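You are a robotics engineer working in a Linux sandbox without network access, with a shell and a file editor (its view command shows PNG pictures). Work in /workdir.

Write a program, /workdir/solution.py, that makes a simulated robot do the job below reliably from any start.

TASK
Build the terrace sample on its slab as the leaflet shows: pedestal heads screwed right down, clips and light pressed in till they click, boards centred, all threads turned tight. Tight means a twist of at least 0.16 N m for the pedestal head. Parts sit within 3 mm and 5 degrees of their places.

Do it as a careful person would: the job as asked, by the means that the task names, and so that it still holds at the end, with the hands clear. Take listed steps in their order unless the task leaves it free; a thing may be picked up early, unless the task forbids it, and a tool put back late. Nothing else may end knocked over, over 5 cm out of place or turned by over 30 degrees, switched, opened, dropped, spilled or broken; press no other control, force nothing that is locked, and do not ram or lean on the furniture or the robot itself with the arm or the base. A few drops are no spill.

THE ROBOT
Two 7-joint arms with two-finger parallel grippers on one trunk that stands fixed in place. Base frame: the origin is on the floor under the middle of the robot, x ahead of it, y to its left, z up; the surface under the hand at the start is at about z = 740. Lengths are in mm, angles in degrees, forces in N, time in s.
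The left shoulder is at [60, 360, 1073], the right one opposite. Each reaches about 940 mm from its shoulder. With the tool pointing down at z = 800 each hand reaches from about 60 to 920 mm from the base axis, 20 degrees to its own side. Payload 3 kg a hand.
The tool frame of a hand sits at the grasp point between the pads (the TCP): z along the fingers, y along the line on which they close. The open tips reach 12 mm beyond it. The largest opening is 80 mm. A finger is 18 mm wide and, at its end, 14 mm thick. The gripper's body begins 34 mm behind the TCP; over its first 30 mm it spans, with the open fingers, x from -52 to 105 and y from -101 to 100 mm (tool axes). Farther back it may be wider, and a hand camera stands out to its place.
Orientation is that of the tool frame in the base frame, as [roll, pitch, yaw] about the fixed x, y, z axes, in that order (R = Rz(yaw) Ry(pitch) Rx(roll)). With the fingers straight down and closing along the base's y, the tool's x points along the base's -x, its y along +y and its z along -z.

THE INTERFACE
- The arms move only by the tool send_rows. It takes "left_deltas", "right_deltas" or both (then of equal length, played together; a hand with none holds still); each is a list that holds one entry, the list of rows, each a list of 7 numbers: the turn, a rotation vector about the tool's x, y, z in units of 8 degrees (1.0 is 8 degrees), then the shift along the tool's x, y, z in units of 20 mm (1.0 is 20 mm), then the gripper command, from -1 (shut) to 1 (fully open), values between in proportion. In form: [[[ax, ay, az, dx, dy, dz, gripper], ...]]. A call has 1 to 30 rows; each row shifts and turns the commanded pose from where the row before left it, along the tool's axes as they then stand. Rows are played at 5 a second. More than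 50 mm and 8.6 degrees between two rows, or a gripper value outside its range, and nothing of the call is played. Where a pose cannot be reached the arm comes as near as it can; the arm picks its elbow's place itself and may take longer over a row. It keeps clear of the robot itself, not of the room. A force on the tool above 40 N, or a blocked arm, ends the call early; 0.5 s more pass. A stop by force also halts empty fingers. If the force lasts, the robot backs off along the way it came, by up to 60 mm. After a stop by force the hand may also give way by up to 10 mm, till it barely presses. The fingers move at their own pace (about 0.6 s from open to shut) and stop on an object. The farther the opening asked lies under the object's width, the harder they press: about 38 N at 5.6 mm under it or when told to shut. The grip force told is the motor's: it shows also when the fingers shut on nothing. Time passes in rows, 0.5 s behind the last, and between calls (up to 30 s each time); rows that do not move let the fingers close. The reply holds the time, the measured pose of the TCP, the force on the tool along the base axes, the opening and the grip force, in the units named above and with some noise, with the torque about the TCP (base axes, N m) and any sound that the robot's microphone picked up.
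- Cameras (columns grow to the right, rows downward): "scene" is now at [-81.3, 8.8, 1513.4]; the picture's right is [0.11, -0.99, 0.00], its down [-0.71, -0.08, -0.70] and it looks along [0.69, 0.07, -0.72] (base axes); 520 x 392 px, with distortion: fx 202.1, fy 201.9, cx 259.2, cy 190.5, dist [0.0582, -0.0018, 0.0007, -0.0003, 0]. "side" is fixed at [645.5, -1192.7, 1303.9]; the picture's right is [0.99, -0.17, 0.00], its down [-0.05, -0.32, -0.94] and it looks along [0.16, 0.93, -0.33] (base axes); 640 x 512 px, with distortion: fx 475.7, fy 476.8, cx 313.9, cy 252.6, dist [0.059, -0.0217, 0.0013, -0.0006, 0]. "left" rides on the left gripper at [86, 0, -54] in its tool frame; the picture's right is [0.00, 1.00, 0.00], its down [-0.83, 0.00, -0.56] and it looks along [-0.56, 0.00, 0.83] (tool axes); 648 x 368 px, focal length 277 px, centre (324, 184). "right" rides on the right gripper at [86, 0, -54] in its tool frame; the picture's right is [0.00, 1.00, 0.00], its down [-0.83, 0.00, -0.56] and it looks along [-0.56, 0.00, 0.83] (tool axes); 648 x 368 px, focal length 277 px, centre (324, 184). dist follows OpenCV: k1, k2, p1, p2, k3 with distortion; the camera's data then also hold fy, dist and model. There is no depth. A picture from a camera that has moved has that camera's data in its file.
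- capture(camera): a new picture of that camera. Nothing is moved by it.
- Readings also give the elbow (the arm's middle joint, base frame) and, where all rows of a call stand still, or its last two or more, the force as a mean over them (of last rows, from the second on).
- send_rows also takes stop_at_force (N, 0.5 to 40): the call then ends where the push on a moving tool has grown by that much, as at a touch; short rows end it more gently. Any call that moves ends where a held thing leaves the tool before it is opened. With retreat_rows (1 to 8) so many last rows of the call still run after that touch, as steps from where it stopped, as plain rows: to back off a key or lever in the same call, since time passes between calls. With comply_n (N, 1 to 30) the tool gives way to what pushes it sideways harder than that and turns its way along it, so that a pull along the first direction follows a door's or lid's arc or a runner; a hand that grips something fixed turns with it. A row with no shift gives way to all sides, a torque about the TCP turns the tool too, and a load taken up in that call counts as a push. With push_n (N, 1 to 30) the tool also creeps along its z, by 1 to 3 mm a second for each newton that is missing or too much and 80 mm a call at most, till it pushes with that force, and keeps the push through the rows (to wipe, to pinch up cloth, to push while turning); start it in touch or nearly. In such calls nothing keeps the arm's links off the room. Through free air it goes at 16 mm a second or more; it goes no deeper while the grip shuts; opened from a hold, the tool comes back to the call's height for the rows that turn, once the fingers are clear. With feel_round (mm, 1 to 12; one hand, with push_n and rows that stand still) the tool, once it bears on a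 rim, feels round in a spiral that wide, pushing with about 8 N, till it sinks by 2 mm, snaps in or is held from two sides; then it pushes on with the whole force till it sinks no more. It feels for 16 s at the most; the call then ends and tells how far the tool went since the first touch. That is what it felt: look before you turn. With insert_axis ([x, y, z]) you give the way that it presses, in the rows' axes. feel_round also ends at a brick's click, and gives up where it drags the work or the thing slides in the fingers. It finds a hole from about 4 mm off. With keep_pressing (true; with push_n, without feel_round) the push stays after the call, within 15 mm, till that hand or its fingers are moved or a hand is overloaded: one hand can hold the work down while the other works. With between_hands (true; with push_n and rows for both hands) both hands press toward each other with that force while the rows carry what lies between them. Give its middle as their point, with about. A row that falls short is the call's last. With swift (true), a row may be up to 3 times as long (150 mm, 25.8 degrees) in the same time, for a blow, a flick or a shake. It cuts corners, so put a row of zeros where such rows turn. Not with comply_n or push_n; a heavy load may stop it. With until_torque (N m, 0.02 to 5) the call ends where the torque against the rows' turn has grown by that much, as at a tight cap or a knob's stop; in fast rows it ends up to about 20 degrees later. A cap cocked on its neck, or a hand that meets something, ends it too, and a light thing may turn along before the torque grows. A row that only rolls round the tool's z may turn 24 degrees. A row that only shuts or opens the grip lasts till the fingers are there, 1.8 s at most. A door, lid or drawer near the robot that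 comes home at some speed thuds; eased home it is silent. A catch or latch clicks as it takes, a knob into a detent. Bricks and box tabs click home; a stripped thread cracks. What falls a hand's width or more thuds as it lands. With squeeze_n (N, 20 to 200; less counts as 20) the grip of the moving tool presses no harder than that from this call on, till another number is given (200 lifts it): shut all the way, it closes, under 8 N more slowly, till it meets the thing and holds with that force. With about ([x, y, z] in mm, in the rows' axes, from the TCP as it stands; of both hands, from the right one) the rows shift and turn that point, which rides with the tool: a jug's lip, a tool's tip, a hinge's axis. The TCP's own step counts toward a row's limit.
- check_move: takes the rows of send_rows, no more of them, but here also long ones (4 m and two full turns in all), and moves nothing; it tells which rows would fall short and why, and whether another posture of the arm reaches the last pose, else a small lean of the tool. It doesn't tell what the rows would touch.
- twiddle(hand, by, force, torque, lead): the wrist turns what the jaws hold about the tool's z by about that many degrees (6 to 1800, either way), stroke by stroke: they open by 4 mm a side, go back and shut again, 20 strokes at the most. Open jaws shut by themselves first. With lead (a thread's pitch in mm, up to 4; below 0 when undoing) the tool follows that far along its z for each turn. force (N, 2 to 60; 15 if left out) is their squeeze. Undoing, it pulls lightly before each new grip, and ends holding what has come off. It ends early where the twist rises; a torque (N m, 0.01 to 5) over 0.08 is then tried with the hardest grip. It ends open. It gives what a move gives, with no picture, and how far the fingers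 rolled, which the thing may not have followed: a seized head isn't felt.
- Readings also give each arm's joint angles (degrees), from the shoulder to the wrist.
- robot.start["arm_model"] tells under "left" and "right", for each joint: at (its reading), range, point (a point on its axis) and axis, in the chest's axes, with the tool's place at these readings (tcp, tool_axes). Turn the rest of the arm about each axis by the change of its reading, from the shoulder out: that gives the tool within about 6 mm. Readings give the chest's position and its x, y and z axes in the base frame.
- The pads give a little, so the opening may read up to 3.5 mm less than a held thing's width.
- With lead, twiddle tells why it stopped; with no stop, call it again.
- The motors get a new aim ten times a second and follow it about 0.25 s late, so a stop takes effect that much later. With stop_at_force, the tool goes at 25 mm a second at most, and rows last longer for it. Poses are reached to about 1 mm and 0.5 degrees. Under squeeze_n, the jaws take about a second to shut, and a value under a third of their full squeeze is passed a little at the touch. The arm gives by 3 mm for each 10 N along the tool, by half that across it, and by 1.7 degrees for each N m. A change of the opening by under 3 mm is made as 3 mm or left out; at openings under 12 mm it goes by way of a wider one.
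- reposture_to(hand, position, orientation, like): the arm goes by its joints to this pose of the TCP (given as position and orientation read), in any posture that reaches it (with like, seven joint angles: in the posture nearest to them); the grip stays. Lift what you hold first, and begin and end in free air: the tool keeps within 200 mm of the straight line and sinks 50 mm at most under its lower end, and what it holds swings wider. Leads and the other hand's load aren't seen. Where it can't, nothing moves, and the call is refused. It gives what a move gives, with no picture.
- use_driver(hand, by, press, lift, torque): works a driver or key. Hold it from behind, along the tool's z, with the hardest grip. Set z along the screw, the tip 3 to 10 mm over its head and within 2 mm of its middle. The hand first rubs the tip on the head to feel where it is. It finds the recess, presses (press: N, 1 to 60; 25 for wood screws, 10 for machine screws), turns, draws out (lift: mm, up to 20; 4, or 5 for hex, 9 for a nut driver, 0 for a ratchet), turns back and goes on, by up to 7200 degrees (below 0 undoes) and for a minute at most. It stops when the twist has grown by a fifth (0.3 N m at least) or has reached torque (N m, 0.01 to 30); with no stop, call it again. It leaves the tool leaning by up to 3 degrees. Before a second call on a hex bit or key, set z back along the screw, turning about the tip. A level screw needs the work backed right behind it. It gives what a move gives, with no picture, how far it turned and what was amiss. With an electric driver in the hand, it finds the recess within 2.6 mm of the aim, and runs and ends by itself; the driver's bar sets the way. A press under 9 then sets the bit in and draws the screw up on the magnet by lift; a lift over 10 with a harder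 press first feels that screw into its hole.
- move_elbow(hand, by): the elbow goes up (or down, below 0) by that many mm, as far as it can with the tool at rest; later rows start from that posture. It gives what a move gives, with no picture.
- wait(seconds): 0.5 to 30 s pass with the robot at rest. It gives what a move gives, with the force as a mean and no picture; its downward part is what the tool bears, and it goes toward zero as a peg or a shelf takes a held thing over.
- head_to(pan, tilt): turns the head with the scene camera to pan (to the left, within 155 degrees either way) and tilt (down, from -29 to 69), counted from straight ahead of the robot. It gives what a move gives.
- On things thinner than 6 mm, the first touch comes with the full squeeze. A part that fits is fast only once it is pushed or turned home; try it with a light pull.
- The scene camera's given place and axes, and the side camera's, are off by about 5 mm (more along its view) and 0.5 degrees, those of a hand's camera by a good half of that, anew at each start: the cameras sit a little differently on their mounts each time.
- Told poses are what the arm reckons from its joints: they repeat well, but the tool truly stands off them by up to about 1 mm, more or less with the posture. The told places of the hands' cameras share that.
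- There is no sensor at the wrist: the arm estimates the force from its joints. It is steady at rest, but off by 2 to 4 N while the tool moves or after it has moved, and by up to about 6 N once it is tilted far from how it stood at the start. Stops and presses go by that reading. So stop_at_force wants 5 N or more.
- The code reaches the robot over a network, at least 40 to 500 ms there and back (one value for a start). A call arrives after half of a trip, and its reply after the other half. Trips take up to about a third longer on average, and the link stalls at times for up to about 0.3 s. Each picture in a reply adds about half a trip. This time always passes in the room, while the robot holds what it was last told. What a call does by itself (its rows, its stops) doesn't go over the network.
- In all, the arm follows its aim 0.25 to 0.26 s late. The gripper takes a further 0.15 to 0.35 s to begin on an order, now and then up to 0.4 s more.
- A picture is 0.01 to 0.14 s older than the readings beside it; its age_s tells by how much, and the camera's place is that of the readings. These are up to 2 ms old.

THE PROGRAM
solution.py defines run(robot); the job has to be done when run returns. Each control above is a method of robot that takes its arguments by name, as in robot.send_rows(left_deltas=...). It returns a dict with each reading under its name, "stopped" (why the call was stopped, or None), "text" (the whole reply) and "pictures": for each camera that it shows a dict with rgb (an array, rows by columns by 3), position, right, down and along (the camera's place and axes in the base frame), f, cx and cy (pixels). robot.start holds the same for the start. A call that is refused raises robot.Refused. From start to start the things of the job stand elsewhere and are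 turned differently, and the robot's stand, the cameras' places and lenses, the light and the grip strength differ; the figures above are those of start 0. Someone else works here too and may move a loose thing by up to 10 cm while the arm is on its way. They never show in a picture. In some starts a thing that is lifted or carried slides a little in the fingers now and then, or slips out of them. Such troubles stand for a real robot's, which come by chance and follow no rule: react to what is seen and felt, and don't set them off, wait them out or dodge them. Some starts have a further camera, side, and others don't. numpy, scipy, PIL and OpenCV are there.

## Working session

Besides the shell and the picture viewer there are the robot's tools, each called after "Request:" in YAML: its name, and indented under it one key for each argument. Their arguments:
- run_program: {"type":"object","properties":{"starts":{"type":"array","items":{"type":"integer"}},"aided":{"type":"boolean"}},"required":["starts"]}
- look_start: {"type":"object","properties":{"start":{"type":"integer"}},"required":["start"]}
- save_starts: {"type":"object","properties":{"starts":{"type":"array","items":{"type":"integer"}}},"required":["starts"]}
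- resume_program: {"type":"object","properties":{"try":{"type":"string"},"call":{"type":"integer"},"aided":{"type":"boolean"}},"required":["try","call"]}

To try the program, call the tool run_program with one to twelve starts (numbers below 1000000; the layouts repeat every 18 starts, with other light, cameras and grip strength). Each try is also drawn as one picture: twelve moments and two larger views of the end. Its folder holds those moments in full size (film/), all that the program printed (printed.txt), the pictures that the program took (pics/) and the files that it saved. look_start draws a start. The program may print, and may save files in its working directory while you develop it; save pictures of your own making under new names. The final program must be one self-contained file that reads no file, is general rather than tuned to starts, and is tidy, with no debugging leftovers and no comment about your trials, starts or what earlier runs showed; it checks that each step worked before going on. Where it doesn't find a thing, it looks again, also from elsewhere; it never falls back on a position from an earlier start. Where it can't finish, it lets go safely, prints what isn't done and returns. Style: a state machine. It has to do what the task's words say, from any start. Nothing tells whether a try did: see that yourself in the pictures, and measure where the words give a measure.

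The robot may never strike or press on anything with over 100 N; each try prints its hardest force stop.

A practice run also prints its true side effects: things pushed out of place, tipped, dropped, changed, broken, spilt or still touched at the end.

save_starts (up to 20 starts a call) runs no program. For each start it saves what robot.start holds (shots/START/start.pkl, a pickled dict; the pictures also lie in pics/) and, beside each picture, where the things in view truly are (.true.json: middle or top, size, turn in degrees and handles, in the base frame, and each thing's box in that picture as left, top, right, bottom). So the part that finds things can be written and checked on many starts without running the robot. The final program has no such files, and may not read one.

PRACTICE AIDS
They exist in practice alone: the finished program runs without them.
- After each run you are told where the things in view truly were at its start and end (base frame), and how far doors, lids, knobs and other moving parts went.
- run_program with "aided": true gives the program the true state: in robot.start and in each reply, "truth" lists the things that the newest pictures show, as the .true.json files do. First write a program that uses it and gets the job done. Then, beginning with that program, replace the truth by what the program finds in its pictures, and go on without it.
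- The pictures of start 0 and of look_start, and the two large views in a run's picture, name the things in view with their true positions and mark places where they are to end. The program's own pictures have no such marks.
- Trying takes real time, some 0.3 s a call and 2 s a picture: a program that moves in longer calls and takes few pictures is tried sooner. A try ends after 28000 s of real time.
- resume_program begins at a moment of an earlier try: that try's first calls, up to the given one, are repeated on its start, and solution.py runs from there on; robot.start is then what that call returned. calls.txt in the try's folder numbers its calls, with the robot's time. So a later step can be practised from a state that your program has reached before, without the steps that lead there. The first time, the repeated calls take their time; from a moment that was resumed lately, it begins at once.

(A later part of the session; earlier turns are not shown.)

```bash
cd /workdir && ls dev && wc -l dev/p*.py dev/w_log.py dev/mock.py && cat dev/p4_arms.py
```

```text
audit.py
build.py
dbg.py
e1.py
e2.py
e3.py
e4.py
e5.py
e6.py
e7.py
e8.py
ed.py
fallen_cases.txt
fallen_test.py
geo.py
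jobload.py
l2.sh
lg.sh
lib0.py
lib1.py
ls.sh
mock.py
mockall.sh
mont.py
p1_geometry.py
p2_parts.py
p3_vision.py
p4_arms.py
p5_world.py
p6_job.py
replay.py
show.py
vis0.py
w_log.py
    85 dev/p1_geometry.py
   222 dev/p2_parts.py
   305 dev/p3_vision.py
   186 dev/p4_arms.py
   256 dev/p5_world.py
   713 dev/p6_job.py
   125 dev/w_log.py
   105 dev/mock.py
  1997 total


# ---------------------------------------------------------------- arms

WRIST_BEHIND, WRIST_ASIDE = 207.0, 88.0     # the wrist's centre, from the TCP
WRIST_REACH = 713.0                         # how far from the shoulder that centre can be
WRIST_SWING = 145.0                         # how far the last joint may turn either way from the middle of its range
STEEPEST = 52.0                             # how far the tool may lean
TOUCH = 7.0                                 # N: the force at which a guarded move ends


class Trouble(Exception):
    """Something didn't go as the present step needs it to. The weight tells as how many setbacks it counts."""

    def __init__(self, text, weight=1):
        super().__init__(text)
        self.weight = weight


class Link:
    """The robot, with its newest readings."""

    def __init__(self, robot):
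        self.robot, self.reading = robot, robot.start
        self.snaps = 0      # how many clicks were heard

    def send(self, **arguments):
        try:
            self.reading = self.robot.send_rows(**arguments)
        except self.robot.Refused as refusal:
            raise Trouble(f"a move was refused: {refusal}")
        self.snaps += any(line.startswith("heard") and ("snap" in line or "click" in line)
                          for line in self.reading["text"].splitlines())
        return self.reading["stopped"]

    def wait(self, seconds):
        self.reading = self.robot.wait(seconds=seconds)


class Arm:
    """One arm with its gripper and camera. `aim` is the pose last commanded, `pose` the one measured."""

    def __init__(self, link, side):
        self.link, self.side = link, side
        start = link.reading
        self.sign = 1 if side == "left" else -1
        self.shoulder = np.add(start["chest position"], start["arm_model"][side]["point"][0])
        self.aim, self.opening = self.pose, self.width
        self.camera_seat = inverse(self.pose) @ Shot(start["pictures"][side]).told
        self.mount = np.eye(4)      # the camera's true place relative to its told one
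        self.load = None
        self.free_force = np.zeros(3)       # the force read before the last approach

    def read(self, name):
        return np.array(self.link.reading[f"{self.side}_{name}"], float)

    @property
    def pose(self):
        return pose(self.read("position"), Rotation.from_euler("xyz", self.read("orientation"), degrees=True).as_matrix())

    @property
    def width(self):
        return float(self.read("width"))

    @property
    def holds_load(self):
        return self.load is not None and self.width > self.load.kind.width / 2

    def bearing(self, point):
        return heading(np.asarray(point)[:2] - self.shoulder[:2])

    def middle_yaw(self, point):
        """The tool's yaw at which the last joint stands in the middle of its range."""
        return self.bearing(point) - 45 * self.sign

    def angles(self, tool):
        """The tool's yaw, counted so that the last joint can follow it, and its lean as a rotation vector."""
        axis = np.cross(-UP, tool[:3, 2])
        lean = unit(axis) * math.degrees(math.atan2(norm(axis), -tool[2, 2]))
        yaw = heading(twist([0, 0, 0, *-lean])[:3, :3] @ tool[:3, 1]) - 90
        middle = self.middle_yaw(tool[:3, 3])
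        return middle + wrap(yaw - middle), lean

    def swing(self, tool):
        return self.angles(tool)[0] - self.middle_yaw(tool[:3, 3])

    def spare_reach(self, tool):
        """By how many mm the pose lies within the arm's reach."""
        if abs(self.swing(tool)) > WRIST_SWING:
            return -math.inf
        x, y, z = apply(inverse(tool), self.shoulder)
        return WRIST_REACH - math.hypot(math.hypot(x, y) - WRIST_ASIDE, z + WRIST_BEHIND)

    def line(self, start, goal, step):
        """Poses along the straight way between two poses, a row apart."""
        (yaw, lean), (goal_yaw, goal_lean) = self.angles(start), self.angles(goal)
        way = goal[:3, 3] - start[:3, 3]
        rows = max(1, math.ceil(max(norm(way) / step, (abs(goal_yaw - yaw) + norm(goal_lean - lean)) / 8.4)))
        return [twist([*(start[:3, 3] + t * way), *(lean + t * (goal_lean - lean))])
                @ pose(axes=turn("z", yaw + t * (goal_yaw - yaw)) @ DOWN) for t in np.arange(1, rows + 1) / rows]

    def rows(self, poses):
        """The rows that lead through these poses; the aim moves on to the last."""
        rows = []
        for goal in poses:
            step = inverse(self.aim) @ goal
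            rows.append([*rotation_vector(step[:3, :3]) / 8, *step[:3, 3] / 20, min(1.0, self.opening / 40 - 1)])
            self.aim = goal
        return [np.round(rows, 6).tolist()]

    def play(self, poses, **options):
        """Go through the poses. Tells whether the force or torque named in the options ended the move."""
        for first in range(0, len(poses), 30):
            way = unit((poses[-1] - [self.aim, *poses][-2])[:3, 3])
            stopped = self.link.send(**{f"{self.side}_deltas": self.rows(poses[first:first + 30])}, **options)
            if stopped and "row's line" in stopped:
                self.aim = pose(way * (way @ (self.pose - self.aim)[:3, 3])) @ self.aim
            elif stopped or "out of reach" in self.link.reading["text"]:
                self.aim = self.pose
            if self.load and not self.holds_load:
                raise Trouble(f"the {self.load.kind.name} left the fingers")
            if stopped and "asked" in stopped:
                return True
            if stopped:
                raise Trouble(f"the {self.side} arm was stopped: {stopped}", weight=4 if "limit" in stopped else 1)
        return False

    def move(self, *goals, step=45.0, rest=0, **options):
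        """Go straight from goal to goal, with a pause at each corner."""
        poses = [self.aim]
        for goal in goals:
            if not np.allclose(goal, poses[-1], atol=0.02):
                poses += self.line(poses[-1], goal, step) + [goal]
        return self.play(poses[1:-1] + [goals[-1]] * rest, **options)

    def approach(self, near, goal, step):
        """Go to near, and feel on to the goal, less what the hand lags sideways. Tells whether it met something."""
        for _ in range(3):
            self.move(near, step=25, rest=1)
            lag = (near - self.pose)[:3, 3]
            if norm(lag) < 2.5 and norm(rotation_vector((inverse(self.pose) @ near)[:3, :3])) < 1.2:
                break
            self.aim = self.pose
        else:
            raise Trouble(f"the {self.side} hand doesn't get to its place")
        self.free_force = self.read("force")
        way = unit((goal - near)[:3, 3])
        aside = pose(0.8 * (lag - way * (lag @ way)))
        return self.play(self.line(aside @ near, aside @ goal, step), stop_at_force=TOUCH)

    def wriggle(self):
        """Lead the load round in a small circle, turning it to and fro, so that it slips off a rim that it stands on."""
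        load, aim = self.aim @ self.load.local, shift(z=-1) @ self.aim
        angles = np.radians(np.arange(0, 450, 45))
        self.play([load @ flat(1.5 * math.cos(angle), 1.5 * math.sin(angle), 0, 1.2 * math.cos(angle)) @ inverse(load) @ aim
                   for angle in angles] + [aim])

    def roll(self, degrees, advance=0.0, **options):
        """Turn about the tool's z, and advance along it meanwhile."""
        rows = max(1, math.ceil(abs(degrees) / 22.5))
        return self.play([self.aim @ pose((0, 0, share * advance), turn("z", share * degrees))
                          for share in np.arange(1, rows + 1) / rows], **options)

    def grip(self, opening, squeeze=200):
        self.opening = opening
        self.play([self.aim], squeeze_n=squeeze)

    def shoot(self, picture=None):
        shot = Shot(picture or self.link.robot.capture(camera=self.side)["pictures"][self.side], self.mount)
        fingers = [block(None, xs, ys, -zs) for xs, ys, zs in gripper_boxes(self.width)[FINGER_BOXES]]
        shot.fingers = [(fingers, shot.told @ inverse(self.camera_seat) @ pose(axes=DOWN))]
        return shot

    def view(self, point, distance, axes):
        """The pose from which the camera looks at a point, leaning outward as far as the reach asks for, or None."""
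        outward = turn("z", self.bearing(point)) @ (0, -1, 0)
        for lean in range(0, 40, 5):
            leaning_axes = turn(outward, lean) @ axes
            tool = pose(point - leaning_axes @ (CAMERA + distance * SIGHT), leaning_axes)
            if self.spare_reach(tool) > 0:
                return tool
        return None

    def facing(self, point, yaw=0.0, lean=0.0):
        """Tool axes with the camera on the shoulder's side of the point (or turned by yaw), leaning outward."""
        return turn("z", self.bearing(point)) @ turn("y", -lean) @ turn("z", yaw) @ DOWN
```

```bash
cd /workdir && sed -n 1,420p dev/p6_job.py
```

```text
# ---------------------------------------------------------------- the job

HOVER = 70.0            # how high over its place a part is held for a last look
CLEARANCE = 22.0        # between a travelling hand or its load and the things under it
HELD_FAST = 16.0        # N: a part that takes more to lift is caught on something
PRESS_LIMIT = 33.0      # N
PITCH, STROKE = 4.0, 250.0
TIGHT = 0.45            # N m: well over what is asked, as the reading is noisy
CENTRED = 1.1           # mm
PATIENCE = 14           # how often a state may be entered for one seat


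class State(Enum):
    FIND_SLAB = auto()
    CALIBRATE = auto()
    SURVEY = auto()
    DRAW_SLAB = auto()
    CHOOSE = auto()
    SEARCH = auto()
    FIND_FALLEN = auto()
    DRAG = auto()
    SIGHT = auto()
    GRASP = auto()
    CARRY = auto()
    LOWER = auto()
    PRESS = auto()
    RELEASE = auto()
    SCREW = auto()
    PUSH = auto()
    CHECK = auto()
    RETURN_SLAB = auto()
    CENTRE = auto()
    RECOVER = auto()
    GIVE_UP = auto()
    PARK = auto()
    DONE = auto()


class Job:
    """The state machine. Each state is the method of its name, which returns the next state or raises Trouble."""

    def __init__(self, robot):
        self.link = Link(robot)
        self.arms = [Arm(self.link, side) for side in ("left", "right")]
        self.world = World()
        self.seats = leaflet_steps()
        self.stage = State.FIND_SLAB    # where to go on after a setback
        self.seat = self.plan = None    # the seat being filled, and how
        self.vacated = []               # (kind, place) of the parts taken so far
        self.lost = None                # the part that fell, where it was last known to be
        self.visits = Counter()         # of each state, for each seat
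        self.shot = None                # the newest picture

    def run(self):
        state = State.FIND_SLAB
        while state is not State.DONE:
            state = self.step(state)

    def step(self, state):
        ending = state in (State.GIVE_UP, State.PARK)
        self.visits[state, self.seat] += 1
        if self.visits[state, self.seat] > PATIENCE and not ending:
            return State.GIVE_UP
        try:
            return getattr(self, state.name.lower())()
        except Trouble as trouble:
            print(f"{state.name}: {trouble}")
            if ending:
                return State.PARK if state is State.GIVE_UP else State.DONE
            self.visits[State.RECOVER, self.seat] += trouble.weight - 1
            return State.RECOVER

    # ------------------------------------------------------------ moves and looks that several states share

    def parking(self, arm):
        return pose((450, 480 * arm.sign, 1000), DOWN)

    def travel(self, arm, goal, rest=0):
        """Bring a hand to a pose, over everything that lies between."""
        ceiling = self.world.ceiling(arm.aim[:3, 3], goal[:3, 3]) + CLEARANCE
        load = arm.load.local if arm.load else None
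        ends = []
        for tool in (arm.aim, goal):
            lowest = lowest_point(tool, arm.opening)
            if arm.load:
                lowest = min(lowest, apply(tool @ load, arm.load.kind.skin)[:, 2].min())
            ends.append(shift(z=max(0.0, ceiling - lowest)) @ tool)
        arm.move(*ends, goal, rest=rest)

    def make_room_for(self, arm):
        for other in self.arms:
            if other is not arm and norm((other.aim - self.parking(other))[:3, 3]) > 10:
                self.travel(other, self.parking(other))

    def viewpoint(self, arm, point, distance, axes):
        """From where to look at a point: farther off if the hand has no room at that distance. None if from nowhere."""
        for further in range(0, 200, 25):
            tool = arm.view(point, distance + further, axes)
            if tool is None or self.world.room(tool, arm.opening, self.world.obstacles()) > 10:
                return tool
        return None

    def look(self, arm, point, distance, axes=None):
        tool = self.viewpoint(arm, point, distance, arm.facing(point) if axes is None else axes)
        if tool is None:
            raise Trouble(f"the {arm.side} camera can't get a view of {np.round(point)}")
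        self.make_room_for(arm)
        self.travel(arm, tool, rest=2)
        self.shot = arm.shoot()
        return self.shot

    def nearer_arm(self, point):
        return min(self.arms, key=lambda arm: norm(point - arm.shoulder))

    def overviews(self):
        """Pictures of the table, from several places and in several turns."""
        for x, y, distance, yaw in ((730, -270, 370, 90), (730, 370, 370, -90), (690, 40, 330, 30), (600, -230, 250, 0),
                                    (840, -290, 280, 60), (840, 380, 280, -60), (690, -470, 330, 0), (690, 90, 300, -100)):
            point = np.array([x, y, self.world.table])
            yield self.look(self.nearer_arm(point), point, distance, turn("z", yaw) @ DOWN)

    def look_round(self, point, distance):
        """Pictures of a point from three sides, or from those of them that the hand gets to."""
        arm = self.nearer_arm(point)
        views = [arm.facing(point, yaw * arm.sign) for yaw in (85, -5, -95)]
        views = [axes for axes in views if self.viewpoint(arm, point, distance, axes) is not None]
        return [self.look(arm, point, distance, axes) for axes in views]

    def find_slab_again(self, arm):
        """Bring the slab's pose up to date from the newest picture, or else from a wider view."""
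        if not self.world.track(self.shot) and not self.world.track(self.look(arm, self.world.slab.middle, 330)):
            raise Trouble("the slab can't be made out")

    def lose(self, part, how):
        """Note that a part has to be found anew, and return the trouble to raise."""
        part.pass_to(None)
        self.lost = part
        self.world.parts = [other for other in self.world.parts if other is not part]
        return Trouble(f"the {part.kind.name} {how}")

    def place_of(self, seat):
        return (seat.on.part if seat.on else self.world.slab).pose @ seat.local

    @property
    def goal(self):
        return self.place_of(self.seat) if self.plan.resting_place is None else self.plan.resting_place

    # ------------------------------------------------------------ getting ready

    def find_slab(self):
        first = [arm.shoot(self.link.robot.start["pictures"][arm.side]) for arm in self.arms]
        for shot in itertools.chain(first, self.overviews()):
            for place in spot(shot, SLAB, TABLE_Z)[:2]:
                result = fit([shot], Part(SLAB, place), [], (8, 8, 0.5, 0, 0, 3))
                if result.good and result.count > 60:
                    self.world.slab = Part(SLAB, result.pose)
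                    self.world.parts = [self.world.slab]
                    return State.CALIBRATE
        raise Trouble("the slab isn't to be seen")

    def calibrate(self):
        """Find how each camera truly sits on its hand, from three views of the slab."""
        slab = self.world.slab
        for arm, height_slack in zip(self.arms, (0.6, 0.3)):
            arm.mount = np.eye(4)
            shots = [self.look(arm, slab.middle, distance, arm.facing(slab.at, yaw * arm.sign, lean))
                     for yaw, lean, distance in ((60, 10, 230), (0, 15, 300), (-60, 0, 220))]
            result = fit(shots, slab, [], (8, 8, height_slack, 0, 0, 2), 12, mount_slack=(3, 3, 4, 0.6, 0.6, 0.6))
            if result.share < 0.65:
                raise Trouble("the views of the slab don't agree")
            slab.pose, arm.mount = result.pose, result.mount
        self.world.table, self.world.slab_home = slab.at[2], slab.pose
        return State.SURVEY

    def survey(self):
        self.stage = State.SURVEY
        for shot in itertools.islice(self.overviews(), 2):
            self.world.scan(shot, *LOOSE_KINDS)
        return State.DRAW_SLAB

    def studs_in_reach(self, slab_place, spare):
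        hold = HEAD.holds[0].tool(HEAD.opening)
        points = [(slab_place @ seat.local @ hold)[:3, 3] for seat in self.seats if seat.kind is HEAD]
        return all(max(arm.spare_reach(pose(point, arm.facing(point))) for arm in self.arms) > spare for point in points)

    def together(self, way, rows, **options):
        """Shift both hands alike. Tells whether the move was stopped."""
        shifts = [pose(np.multiply(way, row / rows)) for row in range(1, rows + 1)]
        deltas = {f"{arm.side}_deltas": arm.rows([step @ arm.aim for step in shifts]) for arm in self.arms}
        stopped = self.link.send(**deltas, **options)
        if stopped:
            for arm in self.arms:
                arm.aim = arm.pose
        return bool(stopped)

    def draw_slab(self):
        """Draw the slab nearer by its two front pedestals, till an upright hand reaches every stud."""
        self.stage, slab = State.DRAW_SLAB, self.world.slab
        if self.studs_in_reach(slab.pose, 4):
            return State.CHOOSE
        pull = next((mm for mm in range(10, 130, 5) if self.studs_in_reach(shift(-mm) @ slab.pose, 10)), 130)
        for arm in self.arms:
            over = slab.pose @ flat(-88, 80 * arm.sign, 90, -90 * arm.sign) @ pose(axes=DOWN)
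            arm.opening = 58
            self.travel(arm, shift(y=120 * arm.sign, z=30) @ over)
            arm.move(over, rest=1)
        if self.together((0, 0, -47), 8, stop_at_force=TOUCH + 3):
            raise Trouble("a finger met a pedestal")
        for arm in self.arms:
            arm.opening = 0
        self.together((0, 0, 0), 4, squeeze_n=200)
        held = all(abs(arm.width - 41.5) < 4 for arm in self.arms)
        if held:
            self.together((-pull, 0, 0), pull // 5)
            slab.pose = shift(-pull) @ slab.pose
        for arm in self.arms:
            arm.opening = 58
        self.together((0, 0, 0), 4)
        self.together((0, 0, 60), 3)
        self.look(self.arms[1], slab.middle, 260)
        self.find_slab_again(self.arms[1])
        if not self.studs_in_reach(slab.pose, 4):
            raise Trouble("the slab didn't follow")
        return State.CHOOSE

    # ------------------------------------------------------------ fetching a part

    def choose(self):
        """Pick the next seat, and the part, hand and hold for it."""
        self.stage, self.plan = State.CHOOSE, None
        self.seat = next((seat for seat in self.seats if seat.part is None), None)
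        if self.seat is None:
            return State.RETURN_SLAB
        parts, goal = self.world.loose(self.seat.kind), self.place_of(self.seat)
        if not parts:
            return State.SEARCH
        dropped = [part for part in parts if part is self.lost]
        self.plan = best_plan(self.world, self.arms, dropped, goal) or best_plan(self.world, self.arms, parts, goal)
        if self.plan is None and self.seat.kind is not JOIST:
            self.plan = self.relay_plan(parts, goal)
        hemmed_in = self.plan and len(self.plan.part.misses) >= 2 and self.plan.room(self.world) < 3
        return State.SIGHT if self.plan and not hemmed_in else State.DRAG

    def resting_places(self, part):
        """Free places where a part can be put down: on the slab's middle, or where something was taken from."""
        kind, points = part.kind, self.world.obstacles(part)
        places = [self.world.slab.pose @ shift(z=SLAB_TOP)] if kind in (HEAD, PAD) else []
        places += [place for taken, place in self.vacated if taken is kind]
        for place in places:
            if not Part(kind, place).covers(points[points[:, 2] > place[2, 3] + 3], 4).any():
                yield place
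        spots = [place[:3, 3] for _, place in self.vacated if place[2, 3] < self.world.table + 3 and tilt(place) < 1]
        spots = [spot for spot in spots if np.hypot(*(points - spot)[:, :2].T).min() > kind.size[0] + 20]
        for slant, spot, yaw in itertools.product(kind.tilts * part.fallen, spots[:8], range(0, 360, 45)):
            axes = turn("z", yaw) @ turn("y", slant)
            yield pose(spot - UP * (kind.skin @ axes[2]).min(), axes)

    def relay_plan(self, parts, goal):
        """Where a part can't be brought to its seat in one go: a plan to put it down where it can be taken better."""
        for part in parts:
            for place in self.resting_places(part):
                less_upside_down = 95 < tilt(place) < tilt(part.pose) - 20
                if less_upside_down or best_plan(self.world, self.arms, [Part(part.kind, place)], goal):
                    plan = best_plan(self.world, self.arms, [part], place)
                    if plan:
                        plan.resting_place = place
                        return plan
        return None

    def search(self):
        world, kind = self.world, self.seat.kind
        for shot in self.overviews():
            world.review(shot, world.loose(*LOOSE_KINDS))
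            world.scan(shot, *self.missing_kinds())
            if world.loose(kind):
                return State.CHOOSE
        self.lost = Part(kind, world.slab.pose)
        return State.FIND_FALLEN

    def find_fallen(self):
        """Look for a part in whatever way it lies: first where it was lost, then all over the table."""
        world, part = self.world, self.lost
        for x, y in (part.middle[:2], (640, -230), (800, -270), (640, 60), (640, 370), (800, 390), (700, -450)):
            part.pose = flat(x, y, world.table)
            shots = self.look_round(part.middle, 310)
            for shot in shots[1:2]:
                world.track(shot)
                world.review(shot, world.loose(*LOOSE_KINDS))
            guesses = world.guesses(shots, part, 190)
            apart = [guess for index, guess in enumerate(guesses)
                     if all(norm(guess.middle - other.middle) > 45 for other in guesses[:index])]
            if any(self.make_out(part, guess) for guess in apart[:2]):
                break
        else:
            self.lost = None
            raise Trouble(f"no {part.kind.name} is to be seen", weight=5)
        miss = misplacement(part.kind, self.place_of(self.seat), part.pose)
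        if self.plan and self.plan.part is part and not part.fallen and norm(miss[:2]) < 2.5:
            self.plan.resting_place = None
            part.pass_to(world.slab)
            return State.CHECK
        return State.CHOOSE

    def make_out(self, part, guess):
        """See from close by how a part lies that isn't among the known ones, and add it to them if it is there."""
        place = self.world.stray(self.look_round(guess.middle, viewing_distance(part.kind)), guess)
        if place is not None:
            part.pose = place
            self.world.parts.append(part)
        return place is not None

    def missing_kinds(self):
        """The kinds of which fewer parts are known than the sample takes."""
        needed = [HOLDER] + [seat.kind for seat in self.seats]
        return [kind for kind in LOOSE_KINDS if sum(part.kind is kind for part in self.world.parts) < needed.count(kind)]

    def find_again(self, arm, part, axes=None):
        """Look closely at a loose part and its neighbours."""
        world, kind = self.world, part.kind
        if part.fallen:
            world.parts.remove(part)
            if not self.make_out(part, part):
                raise self.lose(part, "isn't where it was")
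            self.make_room_for(arm)
            return
        if axes is None and kind.period:
            axes = min((part.pose[:3, :3] @ turn("z", angle) @ DOWN for angle in kind.turns),
                       key=lambda axes: abs(arm.swing(pose(part.at, axes))))
        shot = self.look(arm, part.middle, viewing_distance(kind), axes)
        near = [other for other in world.loose(*LOOSE_KINDS) if other is not part and norm(other.at - part.at) < 150]
        world.review(shot, near)
        result = world.refit(shot, part, 12)
        part.pose = result.pose
        if not result.good:
            world.parts.remove(part)
        elif kind in (BOARD, DRILLED):
            part.kind = world.board_kind(shot, part)
        world.scan(shot, *self.missing_kinds())
        if not result.good and result.share > 0.35 and not world.loose(kind):
            raise self.lose(part, "doesn't lie as it did")
        if not result.good or part.kind is not kind:
            raise Trouble(f"the {kind.name} isn't where it was")

    def way_out(self, arm, part):
        """Where to shift a part so that it can be grasped best; toward the arm, where no short way is enough."""
        place, points = part.pose, self.world.obstacles(part)
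        points = points[points[:, 2] > part.at[2] + 3]
        ways = [-turn("z", arm.bearing(part.at) + angle)[:, 0] for angle in (0, 180, 45, -45, 135, -135, 90, -90)]
        options = [(math.inf, 34 * ways[0])]
        for way in ways:
            part.pose = pose(11 * way) @ place
            plan = best_plan(self.world, self.arms, [part], self.place_of(self.seat))
            part.pose = pose(20 * way) @ place
            if plan and not part.covers(points, 1).any():
                options.append((plan.cost, 20 * way))
        part.pose = place
        return min(options, key=lambda option: option[0])[1]

    def drag(self):
        """Shift a part that can't be grasped where it lies, with the shut fingertips on its top."""
        world = self.world
        nearest = min(world.loose(self.seat.kind), key=lambda part: norm(part.at - self.nearer_arm(part.at).shoulder))
        part = self.plan.part if self.plan else nearest
        arm = self.nearer_arm(part.at)
        self.find_again(arm, part)
        before, way = part.at, self.way_out(arm, part)
        for ahead in (-7, 0, 7):
            top = pose(np.append(part.middle[:2], part.skin[:, 2].max()) + ahead * unit(way))
            plan = best_plan(world, [arm], [Part(TOUCH_POINT, top)], pose(way) @ top)
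            if plan:
                break
        else:
            raise Trouble(f"the {part.kind.name} is out of reach")
        arm.opening = 0
        self.travel(arm, shift(z=13) @ plan.tool)
        if arm.move(shift(z=-10) @ plan.tool, step=2, stop_at_force=TOUCH):
            arm.move(shift(z=-9) @ arm.aim, pose(way - 9 * UP) @ arm.aim, step=4)
        arm.move(shift(z=30) @ arm.aim, step=10)
        if part.fallen:
            raise self.lose(part, "had to be shifted")
        world.parts.remove(part)
        world.scan(self.look(arm, part.middle + way, 280), *self.missing_kinds())
        if any(norm(other.at - before) < 4 for other in world.loose(part.kind)):
            raise Trouble(f"the {part.kind.name} didn't follow the fingers")
        return State.CHOOSE

    def sight(self):
        """See from close by where the part lies now, and settle on the hold."""
        plan, kind = self.plan, self.plan.part.kind
        plan.arm.opening = kind.opening
        self.find_again(plan.arm, plan.part, plan.tool[:3, :3])
        better = best_plan(self.world, [plan.arm], [plan.part], self.goal)
        if better is None:
            raise Trouble(f"the fingers have no room at the {kind.name}")
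        plan.hold, plan.turn = better.hold, better.turn
        return State.GRASP

    def grasp(self):
        plan, arm, part = self.plan, self.plan.arm, self.plan.part
        part.misses.append(plan.hold)
        tool = plan.centred_tool(self.world)
        skin = apply(inverse(tool), part.skin)
        near = tool @ shift(z=skin[abs(skin[:, 0]) < 20, 2].min() - TIP - 10)
        self.travel(arm, near)
        if arm.approach(near, tool, step=5) and norm(arm.pose[:3, 3] - tool[:3, 3]) > 2:
            raise Trouble(f"a finger met something beside the {part.kind.name}")
        arm.grip(0)
        if abs(arm.width - part.kind.width) > 3.5:
            raise Trouble(f"the jaws didn't close on the {part.kind.name}")
        part.misses.pop()
        self.vacated.append((part.kind, part.pose))
        part.pose = part.pose @ spin("z", plan.turn)
        part.pass_to(arm)
        part.local = shift(y=-apply(part.local, (0, 0, plan.hold.height + 7))[1]) @ part.local
        arm.load = part
        if arm.move(shift(z=20) @ arm.aim, step=5, stop_at_force=HELD_FAST):
            raise Trouble(f"the {part.kind.name} is caught")
        return State.CARRY
```

```bash
cd /workdir && sed -n 420,720p dev/p6_job.py
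```

```text
        return State.CARRY

    # ------------------------------------------------------------ putting it in its place

    def home_tool(self):
        """The tool's pose with its load at the goal, and how far over that the fingers have to stay."""
        arm, part = self.plan.arm, self.plan.part
        on_part = inverse(part.local)
        cost, angle, rise = best_turn(self.world, arm, part.kind, self.goal, on_part, self.world.obstacles(),
                                      placing=True, leeway=5)
        if cost == math.inf:
            raise Trouble(f"the {arm.side} hand has no room at the {part.kind.name}'s place")
        self.plan.turn = angle
        return self.goal @ spin("z", angle) @ on_part, rise

    def carry(self):
        """Bring the part over its place, and see both of them in one picture."""
        world, arm, part = self.world, self.plan.arm, self.plan.part
        tool, _ = self.home_tool()
        aside = np.zeros(3)
        if part.kind.period:
            across = self.goal[:3, 1]
            aside = 80 * across * np.sign(across @ (arm.shoulder - self.goal[:3, 3]))
        self.travel(arm, pose(aside + HOVER * UP) @ tool, rest=2)
        self.shot = arm.shoot()
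        part.pose = world.fit_in_hand(self.shot, part)
        if self.plan.resting_place is None:
            self.find_slab_again(arm)
            if self.seat.on:
                world.refine(self.shot, self.seat.on.part)
        return State.LOWER

    def lower(self):
        """Let the part down till it bears, wriggling it off any rim. After a setback, try a little to each side too."""
        arm, kind = self.plan.arm, self.plan.part.kind
        tool, rise = self.home_tool()
        seated = self.plan.resting_place is None
        deepest, enough = tool[2, 3] + rise - 3, tool[2, 3] + max(rise, seated * kind.rest) + 2
        self.link.snaps = 0
        arm.move(shift(z=kind.entry + 35) @ tool, step=30)
        for x, y in ((0, 0), (2.5, 0), (-2.5, 0), (0, 2.5), (0, -2.5))[:5 if self.plan.setbacks else 1]:
            aimed = pose(tool[:3, :3] @ (x, y, 0) * (1, 1, 0)) @ tool
            arm.approach(shift(z=kind.entry + 8) @ aimed, shift(z=rise - 3) @ aimed, step=3)
            if seated and not self.link.snaps and arm.pose[2, 3] > enough:
                arm.wriggle()
                arm.move(shift(z=min(0, deepest - arm.aim[2, 3])) @ arm.aim, step=2.5, stop_at_force=TOUCH - 2)
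            if self.link.snaps or arm.pose[2, 3] < enough:
                return State.PRESS if kind.clicks and seated and not rise else State.RELEASE
            if arm.move(shift(z=kind.entry + 14) @ aimed, step=5, stop_at_force=HELD_FAST):
                break
        raise Trouble(f"the {kind.name} doesn't go into its place")

    def press_down(self, arm):
        """Press till a click. Under load the hand drifts away from its shoulder, so it is steered against that."""
        inward = -turn("z", arm.bearing(arm.pose[:3, 3]))[:, 0]
        for _ in range(12):
            force = arm.read("force") - arm.free_force
            if self.link.snaps or force[2] > PRESS_LIMIT:
                break
            arm.move(pose(2.5 * (0.15 * inward - UP) + 0.08 * force * (1, 1, 0)) @ arm.aim)
        arm.move(arm.pose, step=8)

    def press(self):
        self.press_down(self.plan.arm)
        self.plan.fast = self.link.snaps > 0
        return State.RELEASE

    def release(self):
        arm, part = self.plan.arm, self.plan.part
        seated = self.plan.resting_place is None
        arm.load = None
        part.pass_to(self.world.slab if seated else None)
        arm.grip(part.kind.opening)
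        if seated and part.kind is HEAD:
            return State.SCREW
        part.pose = self.goal @ spin("z", self.plan.turn)
        arm.move(arm.aim @ shift(z=-35), step=18)
        return State.CHECK if seated else State.CHOOSE

    def screw(self):
        """Turn the head down stroke by stroke, with a grip so light that it slips before the slab would turn."""
        arm, head = self.plan.arm, self.plan.part
        lowest = (self.goal @ HEAD.holds[0].tool(HEAD.opening))[:3, 3]
        height = max(0.0, head.at[2] - self.goal[2, 3])
        reach = {hand: hand.spare_reach(pose(lowest, hand.facing(lowest))) for hand in self.arms}
        if reach[arm] < min(3, max(reach.values())):
            arm.move(arm.aim @ shift(z=-55), step=18)
            arm = self.plan.arm = max(reach, key=reach.get)
            self.make_room_for(arm)
        at_head = norm(arm.aim[:3, 3] - lowest - height * UP) < 15
        upright = pose(lowest + height * UP, turn("z", arm.angles(arm.aim)[0]) @ DOWN if at_head else arm.facing(lowest))
        arm.opening = HEAD.opening
        if not at_head:
            self.travel(arm, shift(z=60) @ upright)
            if arm.approach(shift(z=45) @ upright, upright, step=5):
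                raise Trouble("a finger met the head")
        arm.move(upright)
        if tilt(arm.pose) < 177:
            raise Trouble("the hand doesn't stand upright over the head")
        first_yaw = arm.middle_yaw(lowest) + STROKE / 2
        for _ in range(9):
            arm.roll(arm.angles(arm.aim)[0] - first_yaw)
            arm.grip(0, squeeze=20)
            if abs(arm.width - HEAD.width) > 3.5:
                raise Trouble("the jaws didn't close on the head")
            stopped = arm.roll(STROKE, min(height, PITCH * STROKE / 360), until_torque=TIGHT)
            self.plan.fast = stopped and first_yaw - arm.angles(arm.pose)[0] < 30
            height = max(0.0, arm.aim[2, 3] - lowest[2])
            arm.grip(HEAD.opening)
            if self.plan.fast:
                head.pose = self.goal
                arm.move(shift(z=55) @ arm.aim, step=18)
                return State.CHECK
        raise Trouble("the head doesn't get tight")

    def push(self):
        """Press home, with the shut fingertips, a part that sits in its hole but wasn't heard to click."""
        arm, part = self.plan.arm, self.plan.part
        top = Part(TOUCH_POINT, pose(self.goal[:3, 3] + part.kind.size[2] * UP))
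        plan = best_plan(self.world, [arm], [top], top.pose)
        if plan is None:
            raise Trouble(f"the {part.kind.name} is out of reach")
        arm.opening, self.link.snaps = 0, 0
        self.travel(arm, shift(z=35) @ plan.tool)
        met = arm.approach(shift(z=15) @ plan.tool, shift(z=-8) @ plan.tool, step=3)
        if met:
            self.press_down(arm)
        self.plan.fast = met and (self.link.snaps > 0 or arm.pose[2, 3] < plan.tool[2, 3] + 0.5)
        arm.move(shift(z=35) @ arm.aim, step=18)
        arm.opening, part.pose = part.kind.opening, self.goal
        if not self.plan.fast:
            raise self.lose(part, "doesn't go home")
        return State.CHECK

    def check(self):
        """See that the part sits where it belongs; if it doesn't seem to, look from another side as well."""
        world, arm, part = self.world, self.plan.arm, self.plan.part
        kind, place = part.kind, self.goal @ spin("z", self.plan.turn)
        for aside in (0, 50):
            axes = arm.aim[:3, :3] if kind.period and not aside else arm.facing(place[:3, 3], aside * arm.sign)
            self.look(arm, apply(place, (0, 0, kind.size[2] / 2)), viewing_distance(kind), axes)
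            self.find_slab_again(arm)
            place = self.goal @ spin("z", self.plan.turn)
            result = world.find_over(self.shot, part, place)
            miss = misplacement(kind, place, result.pose)
            if result.good and norm(miss) < 2.3:
                break
        part.pose = result.pose
        if not result.good:
            raise self.lose(part, "isn't at its place")
        if norm(miss[:2]) < 2.5 and (kind is HEAD or kind.clicks) and (miss[2] > 4 or not self.plan.fast):
            return State.SCREW if kind is HEAD else State.PUSH
        if norm(miss) > 2.3 and not self.plan.fast:
            part.pass_to(None)
            raise Trouble(f"the {kind.name} doesn't sit in its place")
        part.pose, self.seat.part = place @ shift((inverse(place) @ result.pose)[0, 3] - miss[0]), part
        self.lost = None
        world.refine(self.shot, part)
        if kind in (BOARD, DRILLED):
            self.centre_board(self.seat)
        return State.CHOOSE

    def centre_board(self, seat):
        """Push a board along its clips till both ends stand out alike."""
        world, board = self.world, seat.part
        for attempt in range(4):
            result = fit([self.shot], board, world.parts, (5, 1, 0.3, 0, 0, 0.7), 10, riders=self.riders(seat))
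            if not result.good:
                raise Trouble(f"the {board.kind.name} can't be made out")
            self.shift_with_riders(seat, result.pose)
            place = self.place_of(seat)
            off = (inverse(place) @ board.pose)[0, 3]
            if abs(off) < CENTRED + 0.2 * attempt:
                return
            outward = place[:3, 0] * np.sign(off)
            end = place[:3, 3] + outward * (BOARD.size[0] + 9) + 20 * UP
            arm = self.nearer_arm(end)
            tool = pose(end, turn("z", heading(outward) + 180) @ DOWN)
            self.make_room_for(arm)
            arm.opening = 0
            beside = pose(outward * (abs(off) + 6)) @ tool
            self.travel(arm, shift(z=25) @ beside)
            if arm.move(beside, step=5, stop_at_force=TOUCH):
                raise Trouble(f"a finger met the {board.kind.name}")
            arm.move(pose(2 * outward) @ tool, step=1.5, rest=1)
            arm.move(pose(outward * (outward @ (tool - arm.pose)[:3, 3])) @ arm.aim, step=1, rest=1)
            arm.move(beside, shift(z=40) @ beside, step=15)
            self.shift_with_riders(seat, pose(-abs(off) * outward) @ board.pose)
            arm.opening = BOARD.opening
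            self.look_at_sample(arm)
        raise Trouble(f"the {board.kind.name} isn't centred")

    def look_at_sample(self, arm):
        """A picture that shows the ends of the boards together with the label and the front pedestals."""
        self.look(arm, self.world.slab.at + 40 * UP, 320)
        self.find_slab_again(arm)

    def riders(self, seat):
        return [other.part for other in self.seats if other.on is seat and other.part]

    def shift_with_riders(self, seat, place):
        change = place @ inverse(seat.part.pose)
        for part in (seat.part, *self.riders(seat)):
            part.pose = change @ part.pose

    # ------------------------------------------------------------ finishing

    def return_slab(self):
        """Push the slab back to about where it stood."""
        self.stage, slab = State.RETURN_SLAB, self.world.slab
        way = (inverse(slab.pose) @ self.world.slab_home)[0, 3]
        if way < 30:
            return State.CENTRE
        arm = self.nearer_arm(slab.at)
        self.make_room_for(arm)
        behind = slab.pose @ pose((-SLAB.size[0] - 17, 0, 21.5), turn("y", -12) @ DOWN)
        ahead = slab.pose[:3, 0]
        arm.opening = 80
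        self.travel(arm, pose(35 * UP - 25 * ahead) @ behind)
        if arm.move(behind, step=5, stop_at_force=TOUCH):
            raise Trouble("a finger met the slab")
        arm.move(pose((way - 5) * ahead) @ behind, step=3)
        arm.move(pose(15 * UP - 25 * ahead) @ arm.aim, step=10)
        slab.pose = pose((way - 15) * ahead) @ slab.pose
        self.look_at_sample(arm)
        if norm(slab.at - self.world.slab_home[:3, 3]) > 35:
            raise Trouble("the slab didn't go back")
        return State.CENTRE

    def centre(self):
        """A last look at the boards, which pressing in the light or pushing the slab may have shifted."""
        self.stage = State.CENTRE
        self.look_at_sample(self.nearer_arm(self.world.slab.at))
        for seat in self.seats:
            if seat.kind in (BOARD, DRILLED):
                self.centre_board(seat)
        return State.PARK

    def recover(self):
        """Get the hands free after a setback, and take up the step again."""
        self.link.wait(1)
        for arm in self.arms:
            arm.aim = arm.pose
            if arm.holds_load:
                if not arm.move(shift(z=30) @ arm.aim, step=5, stop_at_force=HELD_FAST):
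                    self.plan.setbacks += 1
                    if self.plan.setbacks == 2:
                        self.plan.resting_place = self.vacated[-1][1]
                        arm.load.misses.append(self.plan.hold)
                    return State.CARRY
                if norm(arm.load.at - self.goal[:3, 3]) < 15:
                    return State.RELEASE
                arm.load.pass_to(None)
            elif arm.load:
                self.lose(arm.load, "fell")
            arm.load = None
            if arm.width > 5 and arm.opening < arm.width - 2:
                arm.grip(min(80, arm.width + 10))
            if arm.aim[2, 3] < self.world.table + 170:
                arm.move(arm.aim @ shift(z=-50), step=15)
        if self.lost and self.lost not in self.world.parts:
            return State.FIND_FALLEN
        unchecked = self.plan and self.plan.part.bearer is self.world.slab and self.seat.part is None
        return State.CHECK if unchecked else self.stage

    def give_up(self):
        """Tell what is left undone, and bring what is held back over the place that it came from."""
        left = [seat.kind.name for seat in self.seats if seat.part is None]
        print("Not done:", ", ".join(left) or "putting the slab back and the last centring of the boards")
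        for arm in self.arms:
            arm.aim = arm.pose
            if arm.holds_load and not arm.move(shift(z=30) @ arm.aim, step=5, stop_at_force=HELD_FAST):
                self.plan.resting_place = self.vacated[-1][1]
                self.travel(arm, shift(z=25) @ self.home_tool()[0])
        return State.PARK

    def park(self):
        """Set down what is still held, and take the hands away."""
        for arm in self.arms:
            if arm.holds_load:
                arm.move(shift(z=self.world.table - 3 - arm.load.skin[:, 2].min()) @ arm.aim, step=4, stop_at_force=TOUCH)
            arm.load = None
            if arm.opening < arm.width - 2:
                arm.grip(min(80, arm.width + 10))
            self.travel(arm, self.parking(arm))
        return State.DONE


def viewing_distance(kind):
    return 260 if kind.period else 155


def run(robot):
    Job(robot).run()
```

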